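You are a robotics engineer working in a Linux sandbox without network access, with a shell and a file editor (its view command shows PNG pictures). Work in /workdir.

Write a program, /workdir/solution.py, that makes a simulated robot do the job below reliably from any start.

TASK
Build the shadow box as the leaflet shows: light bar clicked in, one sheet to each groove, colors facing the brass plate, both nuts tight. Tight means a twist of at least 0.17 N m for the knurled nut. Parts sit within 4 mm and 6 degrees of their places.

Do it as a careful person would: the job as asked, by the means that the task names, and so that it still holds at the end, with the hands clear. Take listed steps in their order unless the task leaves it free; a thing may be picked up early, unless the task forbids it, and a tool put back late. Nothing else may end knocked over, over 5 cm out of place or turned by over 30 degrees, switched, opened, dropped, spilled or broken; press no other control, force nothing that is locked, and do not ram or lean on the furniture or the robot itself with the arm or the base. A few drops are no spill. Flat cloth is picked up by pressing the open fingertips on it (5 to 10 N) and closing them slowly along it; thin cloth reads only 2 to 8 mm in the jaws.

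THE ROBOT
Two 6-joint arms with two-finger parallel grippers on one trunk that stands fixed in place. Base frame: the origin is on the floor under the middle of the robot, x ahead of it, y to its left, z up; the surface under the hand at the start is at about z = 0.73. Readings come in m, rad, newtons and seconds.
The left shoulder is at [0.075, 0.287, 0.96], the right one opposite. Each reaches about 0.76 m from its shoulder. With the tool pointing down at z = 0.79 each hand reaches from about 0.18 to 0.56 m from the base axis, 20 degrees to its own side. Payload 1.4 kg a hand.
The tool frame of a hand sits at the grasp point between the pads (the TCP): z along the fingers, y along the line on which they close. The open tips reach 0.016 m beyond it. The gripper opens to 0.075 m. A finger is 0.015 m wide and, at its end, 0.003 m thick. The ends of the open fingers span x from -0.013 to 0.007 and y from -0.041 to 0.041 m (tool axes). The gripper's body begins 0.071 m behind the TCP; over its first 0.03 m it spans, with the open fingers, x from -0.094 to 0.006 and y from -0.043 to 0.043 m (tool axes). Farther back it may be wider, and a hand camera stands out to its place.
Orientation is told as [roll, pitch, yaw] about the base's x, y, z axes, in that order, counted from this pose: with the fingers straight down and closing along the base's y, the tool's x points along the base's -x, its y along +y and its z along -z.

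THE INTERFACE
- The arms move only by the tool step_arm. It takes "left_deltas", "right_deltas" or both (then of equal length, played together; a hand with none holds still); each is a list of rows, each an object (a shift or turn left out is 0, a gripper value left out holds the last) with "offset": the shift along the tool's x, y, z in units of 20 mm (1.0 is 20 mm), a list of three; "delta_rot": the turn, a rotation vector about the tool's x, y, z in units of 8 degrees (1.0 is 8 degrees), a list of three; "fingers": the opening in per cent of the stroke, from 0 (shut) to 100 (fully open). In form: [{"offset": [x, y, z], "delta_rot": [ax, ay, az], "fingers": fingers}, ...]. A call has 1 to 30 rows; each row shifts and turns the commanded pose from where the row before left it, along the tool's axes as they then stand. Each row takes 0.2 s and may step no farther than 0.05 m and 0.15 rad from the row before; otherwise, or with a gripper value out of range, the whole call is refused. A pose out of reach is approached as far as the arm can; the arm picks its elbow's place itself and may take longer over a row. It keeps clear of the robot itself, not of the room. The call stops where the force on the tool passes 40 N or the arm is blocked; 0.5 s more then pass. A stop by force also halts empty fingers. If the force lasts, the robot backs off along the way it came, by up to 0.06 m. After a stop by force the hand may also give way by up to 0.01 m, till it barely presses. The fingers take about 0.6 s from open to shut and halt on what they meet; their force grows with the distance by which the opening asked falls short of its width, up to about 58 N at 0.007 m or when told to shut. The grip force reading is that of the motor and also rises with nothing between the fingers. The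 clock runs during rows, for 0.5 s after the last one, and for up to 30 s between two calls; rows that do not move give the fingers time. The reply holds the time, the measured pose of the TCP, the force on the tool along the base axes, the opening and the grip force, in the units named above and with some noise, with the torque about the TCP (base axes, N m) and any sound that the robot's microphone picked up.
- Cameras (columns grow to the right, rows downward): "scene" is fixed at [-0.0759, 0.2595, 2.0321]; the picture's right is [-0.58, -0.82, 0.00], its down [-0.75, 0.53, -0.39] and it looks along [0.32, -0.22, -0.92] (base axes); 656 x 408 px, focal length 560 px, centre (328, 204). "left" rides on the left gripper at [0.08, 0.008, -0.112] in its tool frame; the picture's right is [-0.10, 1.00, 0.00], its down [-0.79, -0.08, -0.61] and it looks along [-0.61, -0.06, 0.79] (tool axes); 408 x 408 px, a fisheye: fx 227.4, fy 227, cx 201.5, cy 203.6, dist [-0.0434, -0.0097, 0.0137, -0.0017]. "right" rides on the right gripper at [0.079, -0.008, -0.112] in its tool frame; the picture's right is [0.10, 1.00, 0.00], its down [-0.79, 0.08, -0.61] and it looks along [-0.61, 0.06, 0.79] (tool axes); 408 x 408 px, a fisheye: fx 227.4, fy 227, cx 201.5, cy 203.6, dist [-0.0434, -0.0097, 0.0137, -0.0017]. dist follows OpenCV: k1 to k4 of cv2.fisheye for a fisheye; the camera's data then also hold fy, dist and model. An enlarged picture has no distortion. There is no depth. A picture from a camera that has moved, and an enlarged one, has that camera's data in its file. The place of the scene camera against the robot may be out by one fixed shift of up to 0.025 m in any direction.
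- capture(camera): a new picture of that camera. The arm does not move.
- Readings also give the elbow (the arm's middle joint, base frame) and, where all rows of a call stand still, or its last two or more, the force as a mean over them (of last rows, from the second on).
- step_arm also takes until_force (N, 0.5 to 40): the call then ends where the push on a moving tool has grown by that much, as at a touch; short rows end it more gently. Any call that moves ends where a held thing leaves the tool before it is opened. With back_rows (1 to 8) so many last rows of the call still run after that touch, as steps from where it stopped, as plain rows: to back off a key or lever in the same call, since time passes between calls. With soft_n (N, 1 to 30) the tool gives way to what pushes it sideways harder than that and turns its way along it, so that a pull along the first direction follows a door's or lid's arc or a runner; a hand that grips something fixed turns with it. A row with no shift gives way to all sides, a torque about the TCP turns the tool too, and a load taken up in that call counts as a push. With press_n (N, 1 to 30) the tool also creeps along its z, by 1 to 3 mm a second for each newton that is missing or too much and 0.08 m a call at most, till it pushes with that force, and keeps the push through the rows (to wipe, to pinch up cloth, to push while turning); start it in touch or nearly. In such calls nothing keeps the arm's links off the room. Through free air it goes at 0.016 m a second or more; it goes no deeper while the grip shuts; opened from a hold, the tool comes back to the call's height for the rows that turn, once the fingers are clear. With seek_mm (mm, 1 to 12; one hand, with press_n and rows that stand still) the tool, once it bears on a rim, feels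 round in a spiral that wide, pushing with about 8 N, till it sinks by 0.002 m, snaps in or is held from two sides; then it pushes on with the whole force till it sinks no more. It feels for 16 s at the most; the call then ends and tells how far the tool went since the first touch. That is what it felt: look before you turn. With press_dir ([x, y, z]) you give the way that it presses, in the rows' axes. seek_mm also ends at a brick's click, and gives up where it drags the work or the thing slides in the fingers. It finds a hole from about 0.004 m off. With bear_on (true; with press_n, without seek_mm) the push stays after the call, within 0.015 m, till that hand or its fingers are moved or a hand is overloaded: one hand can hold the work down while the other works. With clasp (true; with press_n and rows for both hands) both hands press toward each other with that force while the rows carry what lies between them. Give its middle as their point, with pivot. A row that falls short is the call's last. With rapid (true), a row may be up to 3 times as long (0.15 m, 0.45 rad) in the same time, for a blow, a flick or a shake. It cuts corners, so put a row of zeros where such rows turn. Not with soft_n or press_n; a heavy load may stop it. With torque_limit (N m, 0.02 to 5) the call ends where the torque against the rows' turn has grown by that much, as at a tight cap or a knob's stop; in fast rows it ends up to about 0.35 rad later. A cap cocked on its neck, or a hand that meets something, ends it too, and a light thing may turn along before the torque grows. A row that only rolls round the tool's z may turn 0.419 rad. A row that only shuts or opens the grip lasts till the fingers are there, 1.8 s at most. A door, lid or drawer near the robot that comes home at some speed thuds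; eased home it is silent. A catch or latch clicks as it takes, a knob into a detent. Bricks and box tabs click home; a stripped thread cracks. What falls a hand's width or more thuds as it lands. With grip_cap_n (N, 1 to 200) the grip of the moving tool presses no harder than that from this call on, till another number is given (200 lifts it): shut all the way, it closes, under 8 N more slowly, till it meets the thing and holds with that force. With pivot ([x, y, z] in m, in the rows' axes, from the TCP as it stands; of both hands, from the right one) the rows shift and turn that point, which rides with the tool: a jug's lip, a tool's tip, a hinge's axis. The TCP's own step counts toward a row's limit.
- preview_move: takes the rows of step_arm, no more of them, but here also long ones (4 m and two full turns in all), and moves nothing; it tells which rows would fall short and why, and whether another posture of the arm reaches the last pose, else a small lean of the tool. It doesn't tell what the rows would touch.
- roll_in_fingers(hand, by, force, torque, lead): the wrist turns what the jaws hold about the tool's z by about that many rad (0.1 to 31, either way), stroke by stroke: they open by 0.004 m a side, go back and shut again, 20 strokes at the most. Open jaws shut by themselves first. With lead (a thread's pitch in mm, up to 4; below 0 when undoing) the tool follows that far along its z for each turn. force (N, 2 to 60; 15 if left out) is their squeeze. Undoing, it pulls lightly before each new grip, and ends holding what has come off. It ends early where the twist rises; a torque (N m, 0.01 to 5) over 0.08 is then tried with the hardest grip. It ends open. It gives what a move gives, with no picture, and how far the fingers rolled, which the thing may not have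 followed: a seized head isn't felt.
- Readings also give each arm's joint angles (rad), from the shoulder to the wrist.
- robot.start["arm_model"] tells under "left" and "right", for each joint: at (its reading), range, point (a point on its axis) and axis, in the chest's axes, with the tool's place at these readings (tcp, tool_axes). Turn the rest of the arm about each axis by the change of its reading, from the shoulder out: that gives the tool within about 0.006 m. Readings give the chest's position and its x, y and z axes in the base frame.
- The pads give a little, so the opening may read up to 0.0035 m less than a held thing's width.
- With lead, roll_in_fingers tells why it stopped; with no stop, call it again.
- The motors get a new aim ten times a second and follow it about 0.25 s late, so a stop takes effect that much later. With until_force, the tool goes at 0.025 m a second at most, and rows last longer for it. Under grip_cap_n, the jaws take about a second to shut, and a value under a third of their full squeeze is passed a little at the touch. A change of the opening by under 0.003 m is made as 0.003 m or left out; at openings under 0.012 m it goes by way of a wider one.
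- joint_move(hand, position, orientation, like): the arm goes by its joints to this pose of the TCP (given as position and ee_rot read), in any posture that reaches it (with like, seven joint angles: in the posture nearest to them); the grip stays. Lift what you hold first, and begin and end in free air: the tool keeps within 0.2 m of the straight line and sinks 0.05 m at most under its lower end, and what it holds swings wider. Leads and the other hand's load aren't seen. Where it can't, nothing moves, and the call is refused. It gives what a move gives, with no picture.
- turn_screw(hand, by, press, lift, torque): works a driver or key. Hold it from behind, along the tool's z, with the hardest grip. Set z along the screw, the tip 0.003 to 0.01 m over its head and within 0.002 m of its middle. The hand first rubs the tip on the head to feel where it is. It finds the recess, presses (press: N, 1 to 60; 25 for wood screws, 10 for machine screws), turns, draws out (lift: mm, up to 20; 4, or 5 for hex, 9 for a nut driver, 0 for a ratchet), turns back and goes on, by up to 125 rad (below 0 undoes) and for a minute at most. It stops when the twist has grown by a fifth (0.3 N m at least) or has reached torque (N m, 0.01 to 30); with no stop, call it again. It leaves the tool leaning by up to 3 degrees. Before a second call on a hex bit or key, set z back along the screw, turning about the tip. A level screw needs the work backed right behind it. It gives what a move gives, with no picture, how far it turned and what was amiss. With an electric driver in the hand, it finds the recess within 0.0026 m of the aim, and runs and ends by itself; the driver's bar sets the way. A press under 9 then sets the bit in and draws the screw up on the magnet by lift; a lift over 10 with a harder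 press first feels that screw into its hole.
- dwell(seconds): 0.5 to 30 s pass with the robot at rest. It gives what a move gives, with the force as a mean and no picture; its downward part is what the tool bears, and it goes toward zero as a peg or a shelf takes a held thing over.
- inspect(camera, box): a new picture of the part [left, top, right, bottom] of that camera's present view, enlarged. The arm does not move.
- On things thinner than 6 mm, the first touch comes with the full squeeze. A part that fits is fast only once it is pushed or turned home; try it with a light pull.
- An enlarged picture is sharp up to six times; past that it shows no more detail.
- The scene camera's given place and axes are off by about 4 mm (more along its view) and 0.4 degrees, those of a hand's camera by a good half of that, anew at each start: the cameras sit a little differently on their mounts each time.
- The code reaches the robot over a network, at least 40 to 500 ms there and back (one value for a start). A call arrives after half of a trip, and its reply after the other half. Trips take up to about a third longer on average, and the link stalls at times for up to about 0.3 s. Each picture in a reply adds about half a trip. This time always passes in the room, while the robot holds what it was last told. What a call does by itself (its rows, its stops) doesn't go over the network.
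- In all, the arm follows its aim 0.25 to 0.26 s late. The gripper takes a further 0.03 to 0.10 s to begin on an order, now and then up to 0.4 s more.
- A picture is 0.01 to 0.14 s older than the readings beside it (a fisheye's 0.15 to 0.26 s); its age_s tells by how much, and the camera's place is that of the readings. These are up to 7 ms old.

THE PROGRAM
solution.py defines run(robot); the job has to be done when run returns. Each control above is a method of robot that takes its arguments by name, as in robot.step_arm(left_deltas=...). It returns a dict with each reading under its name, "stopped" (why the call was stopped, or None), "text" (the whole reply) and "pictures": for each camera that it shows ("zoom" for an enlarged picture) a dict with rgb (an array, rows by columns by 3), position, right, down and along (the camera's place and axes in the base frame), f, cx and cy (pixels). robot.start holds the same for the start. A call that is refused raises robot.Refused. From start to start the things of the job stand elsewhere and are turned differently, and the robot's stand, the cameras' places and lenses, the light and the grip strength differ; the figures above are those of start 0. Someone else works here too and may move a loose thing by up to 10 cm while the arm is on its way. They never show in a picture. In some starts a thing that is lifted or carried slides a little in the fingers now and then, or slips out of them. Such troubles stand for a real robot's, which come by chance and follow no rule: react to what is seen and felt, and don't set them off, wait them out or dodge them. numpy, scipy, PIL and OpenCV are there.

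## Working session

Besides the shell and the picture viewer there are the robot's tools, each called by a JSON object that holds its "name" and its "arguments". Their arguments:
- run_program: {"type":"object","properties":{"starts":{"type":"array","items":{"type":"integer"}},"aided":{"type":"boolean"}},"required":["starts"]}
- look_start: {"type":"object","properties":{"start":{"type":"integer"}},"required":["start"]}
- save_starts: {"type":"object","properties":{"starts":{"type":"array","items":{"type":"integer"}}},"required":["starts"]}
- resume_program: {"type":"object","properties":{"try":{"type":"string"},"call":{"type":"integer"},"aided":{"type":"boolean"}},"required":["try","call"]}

Start 0 reads:
t: 0.0
left_position: [0.261, 0.0784, 1.0109]
left_ee_rot: [-0.005, 0.0, -0.003]
left_force: [-0.3, -0.3, 0.1]
left_torque: [-0.06, -0.01, 0.0]
left_finger_gap: 0.075
left_grip_force: 0.0
left_joint angles: [0.735, 0.229, 0.0, 1.447, 1.463, 1.567, 0.73]
left_elbow: [0.1189, 0.2469, 1.2171]
right_position: [0.308, -0.3003, 1.0104]
right_ee_rot: [-0.01, -0.019, 0.016]
right_force: [0.8, -0.6, 0.3]
right_torque: [0.0, -0.02, -0.02]
right_finger_gap: 0.075
right_grip_force: 0.0
right_joint angles: [0.007, 0.065, 0.0, 1.635, 1.422, 1.581, -0.009]
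right_elbow: [0.0972, -0.3002, 1.2228]
chest position: [0.0, 0.0001, 0.96]
chest axes: [[1.0, 0.0, 0.0], [0.0, 1.0, 0.0], [0.0, 0.0, 1.0]]
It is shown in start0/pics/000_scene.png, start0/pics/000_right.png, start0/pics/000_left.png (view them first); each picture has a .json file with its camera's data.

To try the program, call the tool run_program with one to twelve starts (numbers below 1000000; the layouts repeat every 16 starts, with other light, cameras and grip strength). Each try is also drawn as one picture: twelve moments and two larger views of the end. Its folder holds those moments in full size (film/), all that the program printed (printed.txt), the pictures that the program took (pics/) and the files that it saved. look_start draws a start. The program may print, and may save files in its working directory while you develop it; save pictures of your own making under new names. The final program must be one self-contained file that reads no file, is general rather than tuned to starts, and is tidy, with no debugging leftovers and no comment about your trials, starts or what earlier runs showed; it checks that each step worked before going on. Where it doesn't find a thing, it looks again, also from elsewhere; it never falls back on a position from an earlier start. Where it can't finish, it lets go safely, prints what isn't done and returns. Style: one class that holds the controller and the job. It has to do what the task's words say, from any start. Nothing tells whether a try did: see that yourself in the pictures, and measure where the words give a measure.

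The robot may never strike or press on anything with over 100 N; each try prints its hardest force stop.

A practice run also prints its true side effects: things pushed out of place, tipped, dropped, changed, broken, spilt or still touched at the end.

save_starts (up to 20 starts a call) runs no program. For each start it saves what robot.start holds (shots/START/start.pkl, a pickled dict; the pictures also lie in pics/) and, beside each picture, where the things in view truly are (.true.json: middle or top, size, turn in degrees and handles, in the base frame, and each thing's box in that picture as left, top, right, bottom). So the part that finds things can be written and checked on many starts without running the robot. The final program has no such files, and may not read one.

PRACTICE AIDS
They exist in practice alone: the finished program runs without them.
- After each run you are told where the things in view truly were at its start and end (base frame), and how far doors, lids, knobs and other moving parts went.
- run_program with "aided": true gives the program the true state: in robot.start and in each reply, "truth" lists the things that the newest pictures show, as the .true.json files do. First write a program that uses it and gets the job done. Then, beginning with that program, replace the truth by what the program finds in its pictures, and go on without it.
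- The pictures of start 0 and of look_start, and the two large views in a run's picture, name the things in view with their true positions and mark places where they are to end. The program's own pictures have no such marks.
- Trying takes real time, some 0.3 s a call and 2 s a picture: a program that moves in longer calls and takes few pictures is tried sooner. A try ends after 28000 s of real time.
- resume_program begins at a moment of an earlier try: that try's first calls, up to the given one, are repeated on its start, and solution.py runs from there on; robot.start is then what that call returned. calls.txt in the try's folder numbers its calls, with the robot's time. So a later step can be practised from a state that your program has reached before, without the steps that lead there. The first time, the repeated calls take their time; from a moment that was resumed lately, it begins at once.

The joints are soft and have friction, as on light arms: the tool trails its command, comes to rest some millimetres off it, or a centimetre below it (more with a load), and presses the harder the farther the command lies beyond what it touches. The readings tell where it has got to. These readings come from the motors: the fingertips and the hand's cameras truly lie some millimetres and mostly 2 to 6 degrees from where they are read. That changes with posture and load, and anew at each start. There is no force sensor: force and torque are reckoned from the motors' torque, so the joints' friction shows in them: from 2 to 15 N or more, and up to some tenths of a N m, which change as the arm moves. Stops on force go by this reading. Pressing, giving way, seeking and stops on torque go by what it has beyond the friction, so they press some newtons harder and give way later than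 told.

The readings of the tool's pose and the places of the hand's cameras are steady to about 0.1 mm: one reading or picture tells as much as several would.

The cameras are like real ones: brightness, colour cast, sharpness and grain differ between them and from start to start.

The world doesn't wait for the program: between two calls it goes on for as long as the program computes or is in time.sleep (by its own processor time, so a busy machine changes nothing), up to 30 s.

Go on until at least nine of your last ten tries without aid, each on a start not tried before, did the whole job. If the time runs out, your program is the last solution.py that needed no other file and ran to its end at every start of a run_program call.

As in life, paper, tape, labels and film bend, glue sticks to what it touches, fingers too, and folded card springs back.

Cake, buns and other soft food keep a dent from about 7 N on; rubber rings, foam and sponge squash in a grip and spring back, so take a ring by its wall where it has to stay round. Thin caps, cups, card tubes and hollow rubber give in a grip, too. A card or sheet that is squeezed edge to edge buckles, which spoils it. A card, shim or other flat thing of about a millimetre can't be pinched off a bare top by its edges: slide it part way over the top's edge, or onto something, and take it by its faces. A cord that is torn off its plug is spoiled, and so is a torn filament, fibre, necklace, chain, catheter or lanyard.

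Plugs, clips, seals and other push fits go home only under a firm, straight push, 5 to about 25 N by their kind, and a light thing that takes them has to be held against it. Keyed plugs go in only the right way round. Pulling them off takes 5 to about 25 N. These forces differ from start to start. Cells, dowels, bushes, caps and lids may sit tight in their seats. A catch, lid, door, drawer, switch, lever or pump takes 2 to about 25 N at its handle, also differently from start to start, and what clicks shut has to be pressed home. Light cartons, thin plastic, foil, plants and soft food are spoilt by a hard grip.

```bash
cd /workdir; ls -laR . | head -50; cat start0/pics/*.json; nproc; free -g; python3 -V
```

```text
.:
total 16
drwxr-xr-x  4 agent agent 4096 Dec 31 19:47 .
drwxr-xr-x 22 root  root  4096 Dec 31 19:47 ..
drwxr-xr-x  2 agent agent 4096 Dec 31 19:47 pics
drwxr-xr-x  3 agent agent 4096 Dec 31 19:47 start0

./pics:
total 8
drwxr-xr-x 2 agent agent 4096 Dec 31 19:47 .
drwxr-xr-x 4 agent agent 4096 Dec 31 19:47 ..

./start0:
total 12
drwxr-xr-x 3 agent agent 4096 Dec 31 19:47 .
drwxr-xr-x 4 agent agent 4096 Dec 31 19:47 ..
drwxr-xr-x 2 agent agent 4096 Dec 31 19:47 pics

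./start0/pics:
total 924
drwxr-xr-x 2 agent agent   4096 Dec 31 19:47 .
drwxr-xr-x 3 agent agent   4096 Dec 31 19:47 ..
-rw-r--r-- 1 agent agent    276 Jan  1  1970 000_left.json
-rw-r--r-- 1 agent agent 236897 Jan  1  1970 000_left.png
-rw-r--r-- 1 agent agent    278 Jan  1  1970 000_right.json
-rw-r--r-- 1 agent agent 267459 Jan  1  1970 000_right.png
-rw-r--r-- 1 agent agent    200 Jan  1  1970 000_scene.json
-rw-r--r-- 1 agent agent 415658 Jan  1  1970 000_scene.png
{"position": [0.1807, 0.0867, 1.1231], "right": [0.1005, 0.9949, -0.0048], "down": [0.7861, -0.0765, 0.6134], "along": [0.61, -0.0654, -0.7897], "f": 227.4, "cx": 201.5, "cy": 203.6, "fy": 227.0, "dist": [-0.0434, -0.0097, 0.0137, -0.0017], "model": "fisheye", "age_s": 0.225}{"position": [0.2268, -0.3084, 1.1203], "right": [-0.1136, 0.9935, -0.0122], "down": [0.7735, 0.0962, 0.6265], "along": [0.6236, 0.0617, -0.7794], "f": 227.4, "cx": 201.5, "cy": 203.6, "fy": 227.0, "dist": [-0.0434, -0.0097, 0.0137, -0.0017], "model": "fisheye", "age_s": 0.229}{"position": [-0.0759, 0.2595, 2.0321], "right": [-0.5757, -0.8177, 0.0], "down": [-0.7532, 0.5303, -0.3893], "along": [0.3183, -0.2241, -0.9211], "f": 560.5, "cx": 328.0, "cy": 204.0, "age_s": 0.016}2
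               total        used        free      shared  buff/cache   available
Mem:               3           0           3           0           0           3
Swap:              0           0           0
Python 3.13.15
```

View /workdir/start0/pics/000_scene.png

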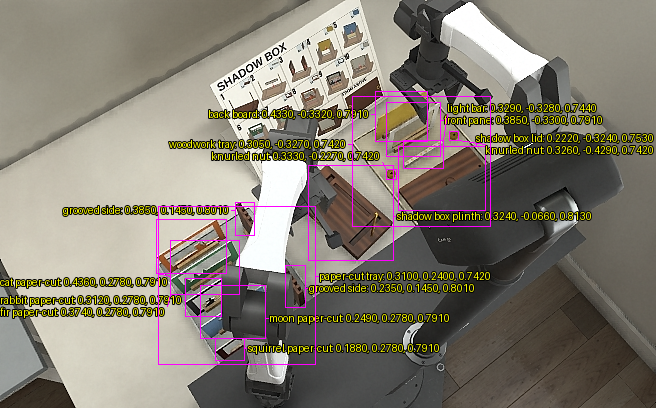

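View /workdir/start0/pics/000_right.png

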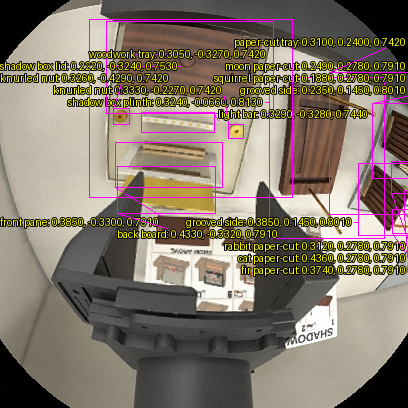

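View /workdir/start0/pics/000_left.png

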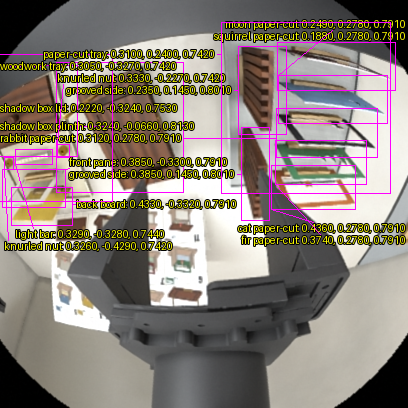

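{"name": "save_starts", "arguments": {"starts": [0,1,2,3,4,5,6,7,8,9,10,11,12,13,14,15]}}

```text
shots/0: start.pkl, pics/000_scene.true.json, pics/000_right.true.json, pics/000_left.true.json
shots/1: start.pkl, pics/000_scene.true.json, pics/000_right.true.json, pics/000_left.true.json
shots/2: start.pkl, pics/000_scene.true.json, pics/000_right.true.json, pics/000_left.true.json
shots/3: start.pkl, pics/000_scene.true.json, pics/000_right.true.json, pics/000_left.true.json
shots/4: start.pkl, pics/000_scene.true.json, pics/000_right.true.json, pics/000_left.true.json
shots/5: start.pkl, pics/000_scene.true.json, pics/000_right.true.json, pics/000_left.true.json
shots/6: start.pkl, pics/000_scene.true.json, pics/000_right.true.json, pics/000_left.true.json
shots/7: start.pkl, pics/000_scene.true.json, pics/000_right.true.json, pics/000_left.true.json
shots/8: start.pkl, pics/000_scene.true.json, pics/000_right.true.json, pics/000_left.true.json
shots/9: start.pkl, pics/000_scene.true.json, pics/000_right.true.json, pics/000_left.true.json
shots/10: start.pkl, pics/000_scene.true.json, pics/000_right.true.json, pics/000_left.true.json
shots/11: start.pkl, pics/000_scene.true.json, pics/000_right.true.json, pics/000_left.true.json
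shots/12: start.pkl, pics/000_scene.true.json, pics/000_right.true.json, pics/000_left.true.json
shots/13: start.pkl, pics/000_scene.true.json, pics/000_right.true.json, pics/000_left.true.json
shots/14: start.pkl, pics/000_scene.true.json, pics/000_right.true.json, pics/000_left.true.json
shots/15: start.pkl, pics/000_scene.true.json, pics/000_right.true.json, pics/000_left.true.json
```

```bash
cd /workdir; ls -R shots/0; cat shots/0/pics/000_scene.true.json; python3 -c "
import pickle
s=pickle.load(open('shots/0/start.pkl','rb'))
for k,v in s.items():
    if k=='pictures':
        for c,p in v.items(): print(c,{a:(b.shape if a=='rgb' else b) for a,b in p.items()})
    else: print(k,':',v)
"
```

```text
shots/0:
pics
start.pkl

shots/0/pics:
000_left.json
000_left.png
000_left.true.json
000_right.json
000_right.png
000_right.true.json
000_scene.json
000_scene.png
000_scene.true.json
{"time_s": 0.0, "things": [{"name": "shadow box plinth", "centre": [0.324, -0.066, 0.813], "size": [0.224, 0.124, 0.167], "yaw": -170.0, "tilt": 0, "foot_top_z": [0.73, 0.897], "box": [308, 165, 393, 260]}, {"name": "grooved side", "centre": [0.235, 0.145, 0.801], "size": [0.014, 0.1, 0.132], "yaw": -90.0, "tilt": 0, "foot_top_z": [0.735, 0.867], "box": [285, 265, 305, 307]}, {"name": "grooved side", "centre": [0.385, 0.145, 0.801], "size": [0.014, 0.1, 0.132], "yaw": -90.0, "tilt": 0, "foot_top_z": [0.735, 0.867], "box": [235, 202, 254, 235]}, {"name": "rabbit paper-cut", "centre": [0.312, 0.278, 0.791], "size": [0.153, 0.002, 0.112], "yaw": -90.0, "tilt": 2, "foot_top_z": [0.735, 0.847], "box": [185, 278, 221, 316]}, {"name": "cat paper-cut", "centre": [0.436, 0.278, 0.791], "size": [0.153, 0.002, 0.112], "yaw": -90.0, "tilt": 2, "foot_top_z": [0.735, 0.847], "box": [156, 219, 226, 273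]}, {"name": "squirrel paper-cut", "centre": [0.188, 0.278, 0.791], "size": [0.153, 0.002, 0.112], "yaw": -90.0, "tilt": 2, "foot_top_z": [0.735, 0.847], "box": [215, 338, 244, 360]}, {"name": "fir paper-cut", "centre": [0.374, 0.278, 0.791], "size": [0.153, 0.002, 0.112], "yaw": -90.0, "tilt": 2, "foot_top_z": [0.735, 0.847], "box": [170, 240, 239, 294]}, {"name": "moon paper-cut", "centre": [0.249, 0.278, 0.791], "size": [0.153, 0.002, 0.112], "yaw": -90.0, "tilt": 1, "foot_top_z": [0.735, 0.847], "box": [200, 285, 265, 338]}, {"name": "front pane", "centre": [0.385, -0.33, 0.791], "size": [0.153, 0.002, 0.112], "yaw": -92.0, "tilt": 1, "foot_top_z": [0.735, 0.847], "box": [386, 102, 440, 156]}, {"name": "back board", "centre": [0.433, -0.332, 0.791], "size": [0.153, 0.002, 0.112], "yaw": -92.0, "tilt": 0, "foot_top_z": [0.735, 0.847], "box": [375, 91, 427, 141]}, {"name": "shadow box lid", "centre": [0.222, -0.324, 0.753], "size": [0.224, 0.124, 0.036], "yaw": -92.0, "tilt": 0, "foot_top_z": [0.735, 0.771], "box": [398, 146, 485, 210]}, {"name": "light bar", "centre": [0.329, -0.328, 0.744], "size": [0.12, 0.009, 0.019], "yaw": -92.0, "tilt": 0, "foot_top_z": [0.735, 0.754], "box": [403, 140, 443, 168]}, {"name": "knurled nut", "centre": [0.333, -0.227, 0.742], "size": [0.023, 0.023, 0.014], "yaw": 88.0, "tilt": 0, "foot_top_z": [0.735, 0.749], "box": [386, 169, 396, 179]}, {"name": "knurled nut", "centre": [0.326, -0.429, 0.742], "size": [0.023, 0.023, 0.014], "yaw": 88.0, "tilt": 0, "foot_top_z": [0.735, 0.749], "box": [449, 131, 458, 140]}, {"name": "woodwork tray", "centre": [0.305, -0.327, 0.742], "size": [0.26, 0.32, 0.025], "yaw": -92.0, "tilt": 0, "foot_top_z": [0.73, 0.755], "box": [352, 96, 490, 226]}, {"name": "paper-cut tray", "centre": [0.31, 0.24, 0.742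], "size": [0.26, 0.32, 0.025], "yaw": -90.0, "tilt": 0, "foot_top_z": [0.73, 0.755], "box": [158, 206, 315, 364]}]}stopped : None
text : t: 0.0
left_position: [0.261, 0.0784, 1.0109]
left_ee_rot: [-0.005, 0.0, -0.003]
left_force: [-0.3, -0.3, 0.1]
left_torque: [-0.06, -0.01, 0.0]
left_finger_gap: 0.075
left_grip_force: 0.0
left_joint angles: [0.735, 0.229, 0.0, 1.447, 1.463, 1.567, 0.73]
left_elbow: [0.1189, 0.2469, 1.2171]
right_position: [0.308, -0.3003, 1.0104]
right_ee_rot: [-0.01, -0.019, 0.016]
right_force: [0.8, -0.6, 0.3]
right_torque: [0.0, -0.02, -0.02]
right_finger_gap: 0.075
right_grip_force: 0.0
right_joint angles: [0.007, 0.065, 0.0, 1.635, 1.422, 1.581, -0.009]
right_elbow: [0.0972, -0.3002, 1.2228]
chest position: [0.0, 0.0001, 0.96]
chest axes: [[1.0, 0.0, 0.0], [0.0, 1.0, 0.0], [0.0, 0.0, 1.0]]
t : 0.0
left_position : [0.261, 0.0784, 1.0109]
left_ee_rot : [-0.005, 0.0, -0.003]
left_force : [-0.3, -0.3, 0.1]
left_torque : [-0.06, -0.01, 0.0]
left_finger_gap : 0.075
left_grip_force : 0.0
left_joint angles : [0.735, 0.229, 0.0, 1.447, 1.463, 1.567, 0.73]
left_elbow : [0.1189, 0.2469, 1.2171]
right_position : [0.308, -0.3003, 1.0104]
right_ee_rot : [-0.01, -0.019, 0.016]
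right_force : [0.8, -0.6, 0.3]
right_torque : [0.0, -0.02, -0.02]
right_finger_gap : 0.075
right_grip_force : 0.0
right_joint angles : [0.007, 0.065, 0.0, 1.635, 1.422, 1.581, -0.009]
right_elbow : [0.0972, -0.3002, 1.2228]
chest position : [0.0, 0.0001, 0.96]
chest axes : [[1.0, 0.0, 0.0], [0.0, 1.0, 0.0], [0.0, 0.0, 1.0]]
scene {'position': array([-0.0759,  0.2595,  2.0321]), 'right': array([-0.5757, -0.8177,  0.    ]), 'down': array([-0.7532,  0.5303, -0.3893]), 'along': array([ 0.3183, -0.2241, -0.9211]), 'f': 560.5, 'cx': 328.0, 'cy': 204.0, 'age_s': 0.016, 'rgb': (408, 656, 3)}
right {'position': array([ 0.2268, -0.3084,  1.1203]), 'right': array([-0.1136,  0.9935, -0.0122]), 'down': array([0.7735, 0.0962, 0.6265]), 'along': array([ 0.6236,  0.0617, -0.7794]), 'f': 227.4, 'cx': 201.5, 'cy': 203.6, 'fy': 227.0, 'dist': array([-0.0434, -0.0097,  0.0137, -0.0017]), 'model': 'fisheye', 'age_s': 0.229, 'rgb': (408, 408, 3)}
left {'position': array([0.1807, 0.0867, 1.1231]), 'right': array([ 0.1005,  0.9949, -0.0048]), 'down': array([ 0.7861, -0.0765,  0.6134]), 'along': array([ 0.61  , -0.0654, -0.7897]), 'f': 227.4, 'cx': 201.5, 'cy': 203.6, 'fy': 227.0, 'dist': array([-0.0434, -0.0097,  0.0137, -0.0017]), 'model': 'fisheye', 'age_s': 0.225, 'rgb': (408, 408, 3)}
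arm_model : {'left': {'at': [0.73409, 0.22846, 0.0, 1.44723, 1.46259, 1.56765, 0.73025], 'range': [[-2.58309, 3.01942], [-1.53589, 2.05949], [0.0, 0.0], [0.03491, 3.05433], [-1.53589, 1.53589], [0.03491, 3.10669], [-2.05949, 2.05949]], 'point': [[0.06, 0.3, -0.0409], [0.0748, 0.2866, 0.0], [0.0748, 0.2866, 0.0], [0.1192, 0.2465, 0.2571], [0.3048, 0.0791, 0.2911], [0.3343, 0.0525, 0.2172], [0.305, 0.0788, 0.1818]], 'axis': [[0.0, 0.0, -1.0], [0.6699, 0.7425, 0.0], [0.0, 0.0, 0.0], [0.6699, 0.7425, 0.0], [0.6699, 0.7425, 0.0], [0.7425, -0.6699, 0.0031], [-0.0002, 0.0044, 1.0]], 'slides': [False, False, False, False, False, False, False], 'tcp': [0.261, 0.0784, 0.0508], 'tool_axes': [[-1.0, 0.0038, -0.0003], [0.0038, 1.0, -0.0044], [0.0002, -0.0044, -1.0]]}, 'right': {'at': [0.00716, 0.06405, 0.0, 1.63555, 1.42314, 1.58057, -0.00803], 'range': [[-2.58309, 3.01942], [-1.53589, 2.05949], [0.0, 0.0], [0.03491, 3.05433], [-1.53589, 1.53589], [0.03491, 3.10669], [-2.05949, 2.05949]], 'point': [[0.06, -0.3, -0.0409], [0.08, -0.2998, 0.0], [0.08, -0.2998, 0.0], [0.0969, -0.2997, 0.2635], [0.3476, -0.2979, 0.2915], [0.3885, -0.2976, 0.2182], [0.3496, -0.2983, 0.1822]], 'axis': [[0.0, 0.0, 1.0], [-0.0072, 1.0, 0.0], [0.0, 0.0, 0.0], [-0.0072, 1.0, 0.0], [-0.0072, 1.0, 0.0], [-0.9998, -0.0072, -0.0187], [0.0187, -0.0096, -0.9998]], 'slides': [False, False, False, False, False, False, False], 'tcp': [0.3081, -0.3002, 0.0504], 'tool_axes': [[-0.9997, -0.0153, -0.0186], [-0.0151, 0.9998, -0.0099], [0.0187, -0.0096, -0.9998]]}}
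```

```bash
cd /workdir; mkdir -p tmp; python3 -c "
from PIL import Image
import numpy as np
ims=[Image.open(f'shots/{i}/pics/000_scene.png') for i in range(16)]
for k in range(2):
    W=Image.new('RGB',(656*3,408*3))
    for j,im in enumerate(ims[k*8:k*8+8]): W.paste(im,((j%3)*656,(j//3)*408))
    W.save(f'tmp/scenes{k}.png')
"
python3 -c "
import json
for i in range(16):
    th={}
    for c in ['scene','left','right']:
        for t in json.load(open(f'/workdir/shots/{i}/pics/000_{c}.true.json'))['things']:
            th[(t['name'],tuple(t['centre']))]=t
    print('START',i, json.load(open(f'/workdir/shots/{i}/pics/000_scene.json')))
    for k,t in sorted(th.items()): print('   ',t['name'],t['centre'],t['size'],t['yaw'],t['tilt'],t['foot_top_z'])
" | head -150
```

```text
START 0 {'position': [-0.0759, 0.2595, 2.0321], 'right': [-0.5757, -0.8177, 0.0], 'down': [-0.7532, 0.5303, -0.3893], 'along': [0.3183, -0.2241, -0.9211], 'f': 560.5, 'cx': 328.0, 'cy': 204.0, 'age_s': 0.016}
    back board [0.433, -0.332, 0.791] [0.153, 0.002, 0.112] -92.0 0 [0.735, 0.847]
    cat paper-cut [0.436, 0.278, 0.791] [0.153, 0.002, 0.112] -90.0 2 [0.735, 0.847]
    fir paper-cut [0.374, 0.278, 0.791] [0.153, 0.002, 0.112] -90.0 2 [0.735, 0.847]
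    front pane [0.385, -0.33, 0.791] [0.153, 0.002, 0.112] -92.0 1 [0.735, 0.847]
    grooved side [0.235, 0.145, 0.801] [0.014, 0.1, 0.132] -90.0 0 [0.735, 0.867]
    grooved side [0.385, 0.145, 0.801] [0.014, 0.1, 0.132] -90.0 0 [0.735, 0.867]
    knurled nut [0.326, -0.429, 0.742] [0.023, 0.023, 0.014] 88.0 0 [0.735, 0.749]
    knurled nut [0.333, -0.227, 0.742] [0.023, 0.023, 0.014] 88.0 0 [0.735, 0.749]
    light bar [0.329, -0.328, 0.744] [0.12, 0.009, 0.019] -92.0 0 [0.735, 0.754]
    moon paper-cut [0.249, 0.278, 0.791] [0.153, 0.002, 0.112] -90.0 1 [0.735, 0.847]
    paper-cut tray [0.31, 0.24, 0.742] [0.26, 0.32, 0.025] -90.0 0 [0.73, 0.755]
    rabbit paper-cut [0.312, 0.278, 0.791] [0.153, 0.002, 0.112] -90.0 2 [0.735, 0.847]
    shadow box lid [0.222, -0.324, 0.753] [0.224, 0.124, 0.036] -92.0 0 [0.735, 0.771]
    shadow box plinth [0.324, -0.066, 0.813] [0.224, 0.124, 0.167] -170.0 0 [0.73, 0.897]
    squirrel paper-cut [0.188, 0.278, 0.791] [0.153, 0.002, 0.112] -90.0 2 [0.735, 0.847]
    woodwork tray [0.305, -0.327, 0.742] [0.26, 0.32, 0.025] -92.0 0 [0.73, 0.755]
START 1 {'position': [0.116, -0.4731, 1.6212], 'right': [0.8669, -0.4985, 0.0], 'down': [-0.4079, -0.7093, -0.5749], 'along': [0.2866, 0.4984, -0.8182], 'f': 401.6, 'cx': 328.0, 'cy': 204.0, 'age_s': 0.041}
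    back board [0.537, -0.3, 0.791] [0.153, 0.002, 0.112] -90.0 2 [0.735, 0.847]
    cat paper-cut [0.526, 0.353, 0.791] [0.153, 0.002, 0.112] -87.0 2 [0.735, 0.847]
    fir paper-cut [0.464, 0.349, 0.791] [0.153, 0.002, 0.112] -87.0 2 [0.735, 0.847]
    front pane [0.487, -0.3, 0.791] [0.153, 0.002, 0.112] -90.0 2 [0.735, 0.847]
    grooved side [0.332, 0.209, 0.801] [0.014, 0.1, 0.132] -87.0 0 [0.735, 0.867]
    grooved side [0.482, 0.217, 0.801] [0.014, 0.1, 0.132] -87.0 0 [0.735, 0.867]
    knurled nut [0.434, -0.401, 0.742] [0.023, 0.023, 0.014] 90.0 0 [0.735, 0.749]
    knurled nut [0.473, -0.186, 0.742] [0.023, 0.023, 0.014] -141.0 0 [0.735, 0.749]
    light bar [0.434, -0.3, 0.744] [0.12, 0.009, 0.019] -90.0 0 [0.735, 0.754]
    moon paper-cut [0.339, 0.343, 0.791] [0.153, 0.002, 0.112] -87.0 1 [0.735, 0.847]
    paper-cut tray [0.402, 0.308, 0.742] [0.26, 0.32, 0.025] -87.0 0 [0.73, 0.755]
    rabbit paper-cut [0.402, 0.346, 0.791] [0.153, 0.002, 0.112] -87.0 2 [0.735, 0.847]
    shadow box lid [0.327, -0.3, 0.753] [0.224, 0.124, 0.036] -90.0 0 [0.735, 0.771]
    shadow box plinth [0.403, -0.03, 0.813] [0.224, 0.124, 0.167] 25.0 0 [0.73, 0.897]
    squirrel paper-cut [0.278, 0.339, 0.791] [0.153, 0.002, 0.112] -87.0 2 [0.735, 0.847]
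    woodwork tray [0.41, -0.3, 0.742] [0.26, 0.32, 0.025] -90.0 0 [0.73, 0.755]
START 2 {'position': [-0.0181, 0.2144, 2.0618], 'right': [-0.4778, -0.8784, 0.0], 'down': [-0.8316, 0.4523, -0.3224], 'along': [0.2832, -0.154, -0.9466], 'f': 560.5, 'cx': 328.0, 'cy': 204.0, 'age_s': 0.075}
    back board [0.481, -0.353, 0.791] [0.153, 0.002, 0.112] -89.0 2 [0.735, 0.847]
    cat paper-cut [0.486, 0.278, 0.791] [0.153, 0.002, 0.112] -90.0 2 [0.735, 0.847]
    fir paper-cut [0.424, 0.278, 0.791] [0.153, 0.002, 0.112] -90.0 2 [0.735, 0.847]
    front pane [0.431, -0.354, 0.791] [0.153, 0.002, 0.112] -89.0 2 [0.735, 0.847]
    grooved side [0.285, 0.145, 0.801] [0.014, 0.1, 0.132] -90.0 0 [0.735, 0.867]
    grooved side [0.435, 0.145, 0.801] [0.014, 0.1, 0.132] -90.0 0 [0.735, 0.867]
    knurled nut [0.373, -0.256, 0.742] [0.023, 0.023, 0.014] -40.0 0 [0.735, 0.749]
    knurled nut [0.44, -0.239, 0.742] [0.023, 0.023, 0.014] 106.0 0 [0.735, 0.749]
    light bar [0.379, -0.355, 0.744] [0.12, 0.009, 0.019] -89.0 0 [0.735, 0.754]
    moon paper-cut [0.299, 0.278, 0.791] [0.153, 0.002, 0.112] -90.0 1 [0.735, 0.847]
    paper-cut tray [0.36, 0.24, 0.742] [0.26, 0.32, 0.025] -90.0 0 [0.73, 0.755]
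    rabbit paper-cut [0.362, 0.278, 0.791] [0.153, 0.002, 0.112] -90.0 2 [0.735, 0.847]
    shadow box lid [0.272, -0.356, 0.753] [0.224, 0.124, 0.036] -89.0 0 [0.735, 0.771]
    shadow box plinth [0.332, -0.071, 0.813] [0.224, 0.124, 0.167] -37.0 0 [0.73, 0.897]
    squirrel paper-cut [0.238, 0.278, 0.791] [0.153, 0.002, 0.112] -90.0 2 [0.735, 0.847]
    woodwork tray [0.355, -0.355, 0.742] [0.26, 0.32, 0.025] -89.0 0 [0.73, 0.755]
START 3 {'position': [0.1076, 0.6605, 1.3456], 'right': [-0.8638, -0.5038, 0.0], 'down': [-0.3002, 0.5149, -0.803], 'along': [0.4045, -0.6936, -0.596], 'f': 523.0, 'cx': 328.0, 'cy': 204.0, 'age_s': 0.109}
    back board [0.539, -0.35, 0.791] [0.153, 0.002, 0.112] -90.0 1 [0.735, 0.847]
    cat paper-cut [0.536, 0.278, 0.791] [0.153, 0.002, 0.112] -90.0 2 [0.735, 0.847]
    fir paper-cut [0.474, 0.278, 0.791] [0.153, 0.002, 0.112] -90.0 2 [0.735, 0.847]
    front pane [0.489, -0.35, 0.791] [0.153, 0.002, 0.112] -90.0 1 [0.735, 0.847]
    grooved side [0.335, 0.145, 0.801] [0.014, 0.1, 0.132] -90.0 0 [0.735, 0.867]
    grooved side [0.485, 0.145, 0.801] [0.014, 0.1, 0.132] -90.0 0 [0.735, 0.867]
    knurled nut [0.434, -0.451, 0.742] [0.023, 0.023, 0.014] 90.0 0 [0.735, 0.749]
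    knurled nut [0.503, -0.236, 0.742] [0.023, 0.023, 0.014] -97.0 0 [0.735, 0.749]
    light bar [0.434, -0.35, 0.744] [0.12, 0.009, 0.019] -90.0 0 [0.735, 0.754]
    moon paper-cut [0.349, 0.278, 0.791] [0.153, 0.002, 0.112] -90.0 1 [0.735, 0.847]
    paper-cut tray [0.41, 0.24, 0.742] [0.26, 0.32, 0.025] -90.0 0 [0.73, 0.755]
    rabbit paper-cut [0.412, 0.278, 0.791] [0.153, 0.002, 0.112] -90.0 2 [0.735, 0.847]
    shadow box lid [0.327, -0.35, 0.753] [0.224, 0.124, 0.036] -90.0 0 [0.735, 0.771]
    shadow box plinth [0.367, -0.042, 0.813] [0.224, 0.124, 0.167] 25.0 0 [0.73, 0.897]
    squirrel paper-cut [0.288, 0.278, 0.791] [0.153, 0.002, 0.112] -90.0 2 [0.735, 0.847]
    woodwork tray [0.41, -0.35, 0.742] [0.26, 0.32, 0.025] -90.0 0 [0.73, 0.755]
START 4 {'position': [-0.425, 1.4933, 2.1805], 'right': [-0.8531, -0.5218, 0.0], 'down': [-0.3121, 0.5102, -0.8014], 'along': [0.4182, -0.6837, -0.5981], 'f': 560.5, 'cx': 328.0, 'cy': 204.0, 'age_s': 0.049}
    back board [0.586, -0.3, 0.791] [0.153, 0.002, 0.112] -90.0 2 [0.735, 0.847]
    cat paper-cut [0.586, 0.328, 0.791] [0.153, 0.002, 0.112] -90.0 2 [0.735, 0.847]
    fir paper-cut [0.524, 0.328, 0.791] [0.153, 0.002, 0.112] -90.0 2 [0.735, 0.847]
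    front pane [0.536, -0.3, 0.791] [0.153, 0.002, 0.112] -90.0 2 [0.735, 0.847]
    grooved side [0.385, 0.195, 0.801] [0.014, 0.1, 0.132] -90.0 0 [0.735, 0.867]
    grooved side [0.535, 0.195, 0.801] [0.014, 0.1, 0.132] -90.0 0 [0.735, 0.867]
    knurled nut [0.484, -0.401, 0.742] [0.023, 0.023, 0.014] 90.0 0 [0.735, 0.749]
    knurled nut [0.499, -0.186, 0.742] [0.023, 0.023, 0.014] -105.0 0 [0.735, 0.749]
    light bar [0.484, -0.3, 0.744] [0.12, 0.009, 0.019] -90.0 0 [0.735, 0.754]
    moon paper-cut [0.399, 0.328, 0.791] [0.153, 0.002, 0.112] -90.0 1 [0.735, 0.847]
    paper-cut tray [0.46, 0.29, 0.742] [0.26, 0.32, 0.025] -90.0 0 [0.73, 0.755]
    rabbit paper-cut [0.462, 0.328, 0.791] [0.153, 0.002, 0.112] -90.0 2 [0.735, 0.847]
    shadow box lid [0.377, -0.3, 0.753] [0.224, 0.124, 0.036] -90.0 0 [0.735, 0.771]
    shadow box plinth [0.405, 0.001, 0.813] [0.224, 0.124, 0.167] 42.0 0 [0.73, 0.897]
    squirrel paper-cut [0.338, 0.328, 0.791] [0.153, 0.002, 0.112] -90.0 2 [0.735, 0.847]
    woodwork tray [0.46, -0.3, 0.742] [0.26, 0.32, 0.025] -90.0 0 [0.73, 0.755]
START 5 {'position': [-0.1299, 0.4863, 1.8947], 'right': [-0.7257, -0.688, 0.0], 'down': [-0.576, 0.6076, -0.5468], 'along': [0.3762, -0.3968, -0.8373], 'f': 560.5, 'cx': 328.0, 'cy': 204.0, 'age_s': 0.121}
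    back board [0.486, -0.4, 0.791] [0.153, 0.002, 0.112] -90.0 2 [0.735, 0.847]
    cat paper-cut [0.486, 0.228, 0.791] [0.153, 0.002, 0.112] -90.0 2 [0.735, 0.847]
    fir paper-cut [0.424, 0.228, 0.791] [0.153, 0.002, 0.112] -90.0 2 [0.735, 0.847]
    front pane [0.436, -0.4, 0.791] [0.153, 0.002, 0.112] -90.0 2 [0.735, 0.847]
    grooved side [0.285, 0.095, 0.801] [0.014, 0.1, 0.132] -90.0 0 [0.735, 0.867]
    grooved side [0.435, 0.095, 0.801] [0.014, 0.1, 0.132] -90.0 0 [0.735, 0.867]
    knurled nut [0.375, -0.514, 0.742] [0.023, 0.023, 0.014] 14.0 0 [0.735, 0.749]
    knurled nut [0.384, -0.299, 0.742] [0.023, 0.023, 0.014] 90.0 0 [0.735, 0.749]
    light bar [0.384, -0.4, 0.744] [0.12, 0.009, 0.019] -90.0 0 [0.735, 0.754]
    moon paper-cut [0.299, 0.228, 0.791] [0.153, 0.002, 0.112] -90.0 1 [0.735, 0.847]
    paper-cut tray [0.36, 0.19, 0.742] [0.26, 0.32, 0.025] -90.0 0 [0.73, 0.755]
    rabbit paper-cut [0.362, 0.228, 0.791] [0.153, 0.002, 0.112] -90.0 2 [0.735, 0.847]
    shadow box lid [0.277, -0.4, 0.753] [0.224, 0.124, 0.036] -90.0 0 [0.735, 0.771]
    shadow box plinth [0.32, -0.131, 0.813] [0.224, 0.124, 0.167] -32.0 0 [0.73, 0.897]
    squirrel paper-cut [0.238, 0.228, 0.791] [0.153, 0.002, 0.112] -90.0 2 [0.735, 0.847]
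    woodwork tray [0.36, -0.4, 0.742] [0.26, 0.32, 0.025] -90.0 0 [0.73, 0.755]
START 6 {'position': [-0.189, 0.7397, 2.2395], 'right': [-0.7769, -0.6297, 0.0], 'down': [-0.5185, 0.6397, -0.5674], 'along': [0.3572, -0.4408, -0.8235], 'f': 560.5, 'cx': 328.0, 'cy': 204.0, 'age_s': 0.073}
    back board [0.537, -0.299, 0.791] [0.153, 0.002, 0.112] -89.0 1 [0.735, 0.847]
    cat paper-cut [0.536, 0.328, 0.791] [0.153, 0.002, 0.112] -90.0 2 [0.735, 0.847]
    fir paper-cut [0.474, 0.328, 0.791] [0.153, 0.002, 0.112] -90.0 2 [0.735, 0.847]
    front pane [0.487, -0.3, 0.791] [0.153, 0.002, 0.112] -89.0 1 [0.735, 0.847]
    grooved side [0.335, 0.195, 0.801] [0.014, 0.1, 0.132] -90.0 0 [0.735, 0.867]
    grooved side [0.485, 0.195, 0.801] [0.014, 0.1, 0.132] -90.0 0 [0.735, 0.867]
    knurled nut [0.433, -0.403, 0.742] [0.023, 0.023, 0.014] 91.0 0 [0.735, 0.749]
    knurled nut [0.469, -0.193, 0.742] [0.023, 0.023, 0.014] -141.0 0 [0.735, 0.749]
    light bar [0.431, -0.302, 0.744] [0.12, 0.009, 0.019] -89.0 0 [0.735, 0.754]
    moon paper-cut [0.349, 0.328, 0.791] [0.153, 0.002, 0.112] -90.0 1 [0.735, 0.847]
    paper-cut tray [0.41, 0.29, 0.742] [0.26, 0.32, 0.025] -90.0 0 [0.73, 0.755]
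    rabbit paper-cut [0.412, 0.328, 0.791] [0.153, 0.002, 0.112] -90.0 2 [0.735, 0.847]
    shadow box lid [0.324, -0.304, 0.753] [0.224, 0.124, 0.036] -89.0 0 [0.735, 0.771]
    shadow box plinth [0.401, 0.011, 0.813] [0.224, 0.124, 0.167] -28.0 0 [0.73, 0.897]
    squirrel paper-cut [0.288, 0.328, 0.791] [0.153, 0.002, 0.112] -90.0 2 [0.735, 0.847]
    woodwork tray [0.407, -0.302, 0.742] [0.26, 0.32, 0.025] -89.0 0 [0.73, 0.755]
START 7 {'position': [0.2039, 0.1409, 1.7468], 'right': [-0.6854, -0.7281, 0.0], 'down': [-0.6841, 0.644, -0.3425], 'along': [0.2494, -0.2348, -0.9395], 'f': 411.8, 'cx': 328.0, 'cy': 204.0, 'age_s': 0.04}
    back board [0.539, -0.4, 0.791] [0.153, 0.002, 0.112] -90.0 1 [0.735, 0.847]
    cat paper-cut [0.523, 0.259, 0.791] [0.153, 0.002, 0.112] -86.0 2 [0.735, 0.847]
    fir paper-cut [0.461, 0.255, 0.791] [0.153, 0.002, 0.112] -86.0 2 [0.735, 0.847]
    front pane [0.489, -0.4, 0.791] [0.153, 0.002, 0.112] -90.0 1 [0.735, 0.847]
    grooved side [0.331, 0.113, 0.801] [0.014, 0.1, 0.132] -86.0 0 [0.735, 0.867]
    grooved side [0.481, 0.123, 0.801] [0.014, 0.1, 0.132] -86.0 0 [0.735, 0.867]
    knurled nut [0.464, -0.299, 0.742] [0.023, 0.023, 0.014] 4.0 0 [0.735, 0.749]
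    knurled nut [0.529, -0.293, 0.742] [0.023, 0.023, 0.014] 24.0 0 [0.735, 0.749]
    light bar [0.434, -0.4, 0.744] [0.12, 0.009, 0.019] -90.0 0 [0.735, 0.754]
    moon paper-cut [0.336, 0.246, 0.791] [0.153, 0.002, 0.112] -86.0 1 [0.735, 0.847]
    paper-cut tray [0.399, 0.213, 0.742] [0.26, 0.32, 0.025] -86.0 0 [0.73, 0.755]
    rabbit paper-cut [0.399, 0.251, 0.791] [0.153, 0.002, 0.112] -86.0 2 [0.735, 0.847]
    shadow box lid [0.327, -0.4, 0.753] [0.224, 0.124, 0.036] -90.0 0 [0.735, 0.771]
    shadow box plinth [0.451, -0.071, 0.813] [0.224, 0.124, 0.167] 87.0 0 [0.73, 0.897]
    squirrel paper-cut [0.275, 0.242, 0.791] [0.153, 0.002, 0.112] -86.0 2 [0.735, 0.847]
    woodwork tray [0.41, -0.4, 0.742] [0.26, 0.32, 0.025] -90.0 0 [0.73, 0.755]
START 8 {'position': [-0.1215, -0.6979, 1.3654], 'right': [0.7834, -0.6215, 0.0], 'down': [-0.3417, -0.4307, -0.8353], 'along': [0.5191, 0.6544, -0.5498], 'f': 510.1, 'cx': 328.0, 'cy': 204.0, 'age_s': 0.069}
    back board [0.489, -0.35, 0.791] [0.153, 0.002, 0.112] -90.0 1 [0.735, 0.847]
    cat paper-cut [0.479, 0.298, 0.791] [0.153, 0.002, 0.112] -89.0 2 [0.735, 0.847]
    fir paper-cut [0.417, 0.297, 0.791] [0.153, 0.002, 0.112] -89.0 2 [0.735, 0.847]
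    front pane [0.439, -0.35, 0.791] [0.153, 0.002, 0.112] -90.0 1 [0.735, 0.847]
    grooved side [0.28, 0.162, 0.801] [0.014, 0.1, 0.132] -89.0 0 [0.735, 0.867]
    grooved side [0.43, 0.164, 0.801] [0.014, 0.1, 0.132] -89.0 0 [0.735, 0.867]
    knurled nut [0.384, -0.249, 0.742] [0.023, 0.023, 0.014] 90.0 0 [0.735, 0.749]
    knurled nut [0.455, -0.456, 0.742] [0.023, 0.023, 0.014] 55.0 0 [0.735, 0.749]
    light bar [0.384, -0.35, 0.744] [0.12, 0.009, 0.019] -90.0 0 [0.735, 0.754]
    moon paper-cut [0.292, 0.295, 0.791] [0.153, 0.002, 0.112] -89.0 1 [0.735, 0.847]
    paper-cut tray [0.353, 0.258, 0.742] [0.26, 0.32, 0.025] -89.0 0 [0.73, 0.755]
    rabbit paper-cut [0.355, 0.296, 0.791] [0.153, 0.002, 0.112] -89.0 2 [0.735, 0.847]
    shadow box lid [0.277, -0.35, 0.753] [0.224, 0.124, 0.036] -90.0 0 [0.735, 0.771]Traceback (most recent call last):
  File "<string>", line 9, in <module>
    for k,t in sorted(th.items()): print('   ',t['name'],t['centre'],t['size'],t['yaw'],t['tilt'],t['foot_top_z'])
                                   ~~~~~^^^^^^^^^^^^^^^^^^^^^^^^^^^^^^^^^^^^^^^^^^^^^^^^^^^^^^^^^^^^^^^^^^^^^^^^^^
BrokenPipeError: [Errno 32] Broken pipe
```

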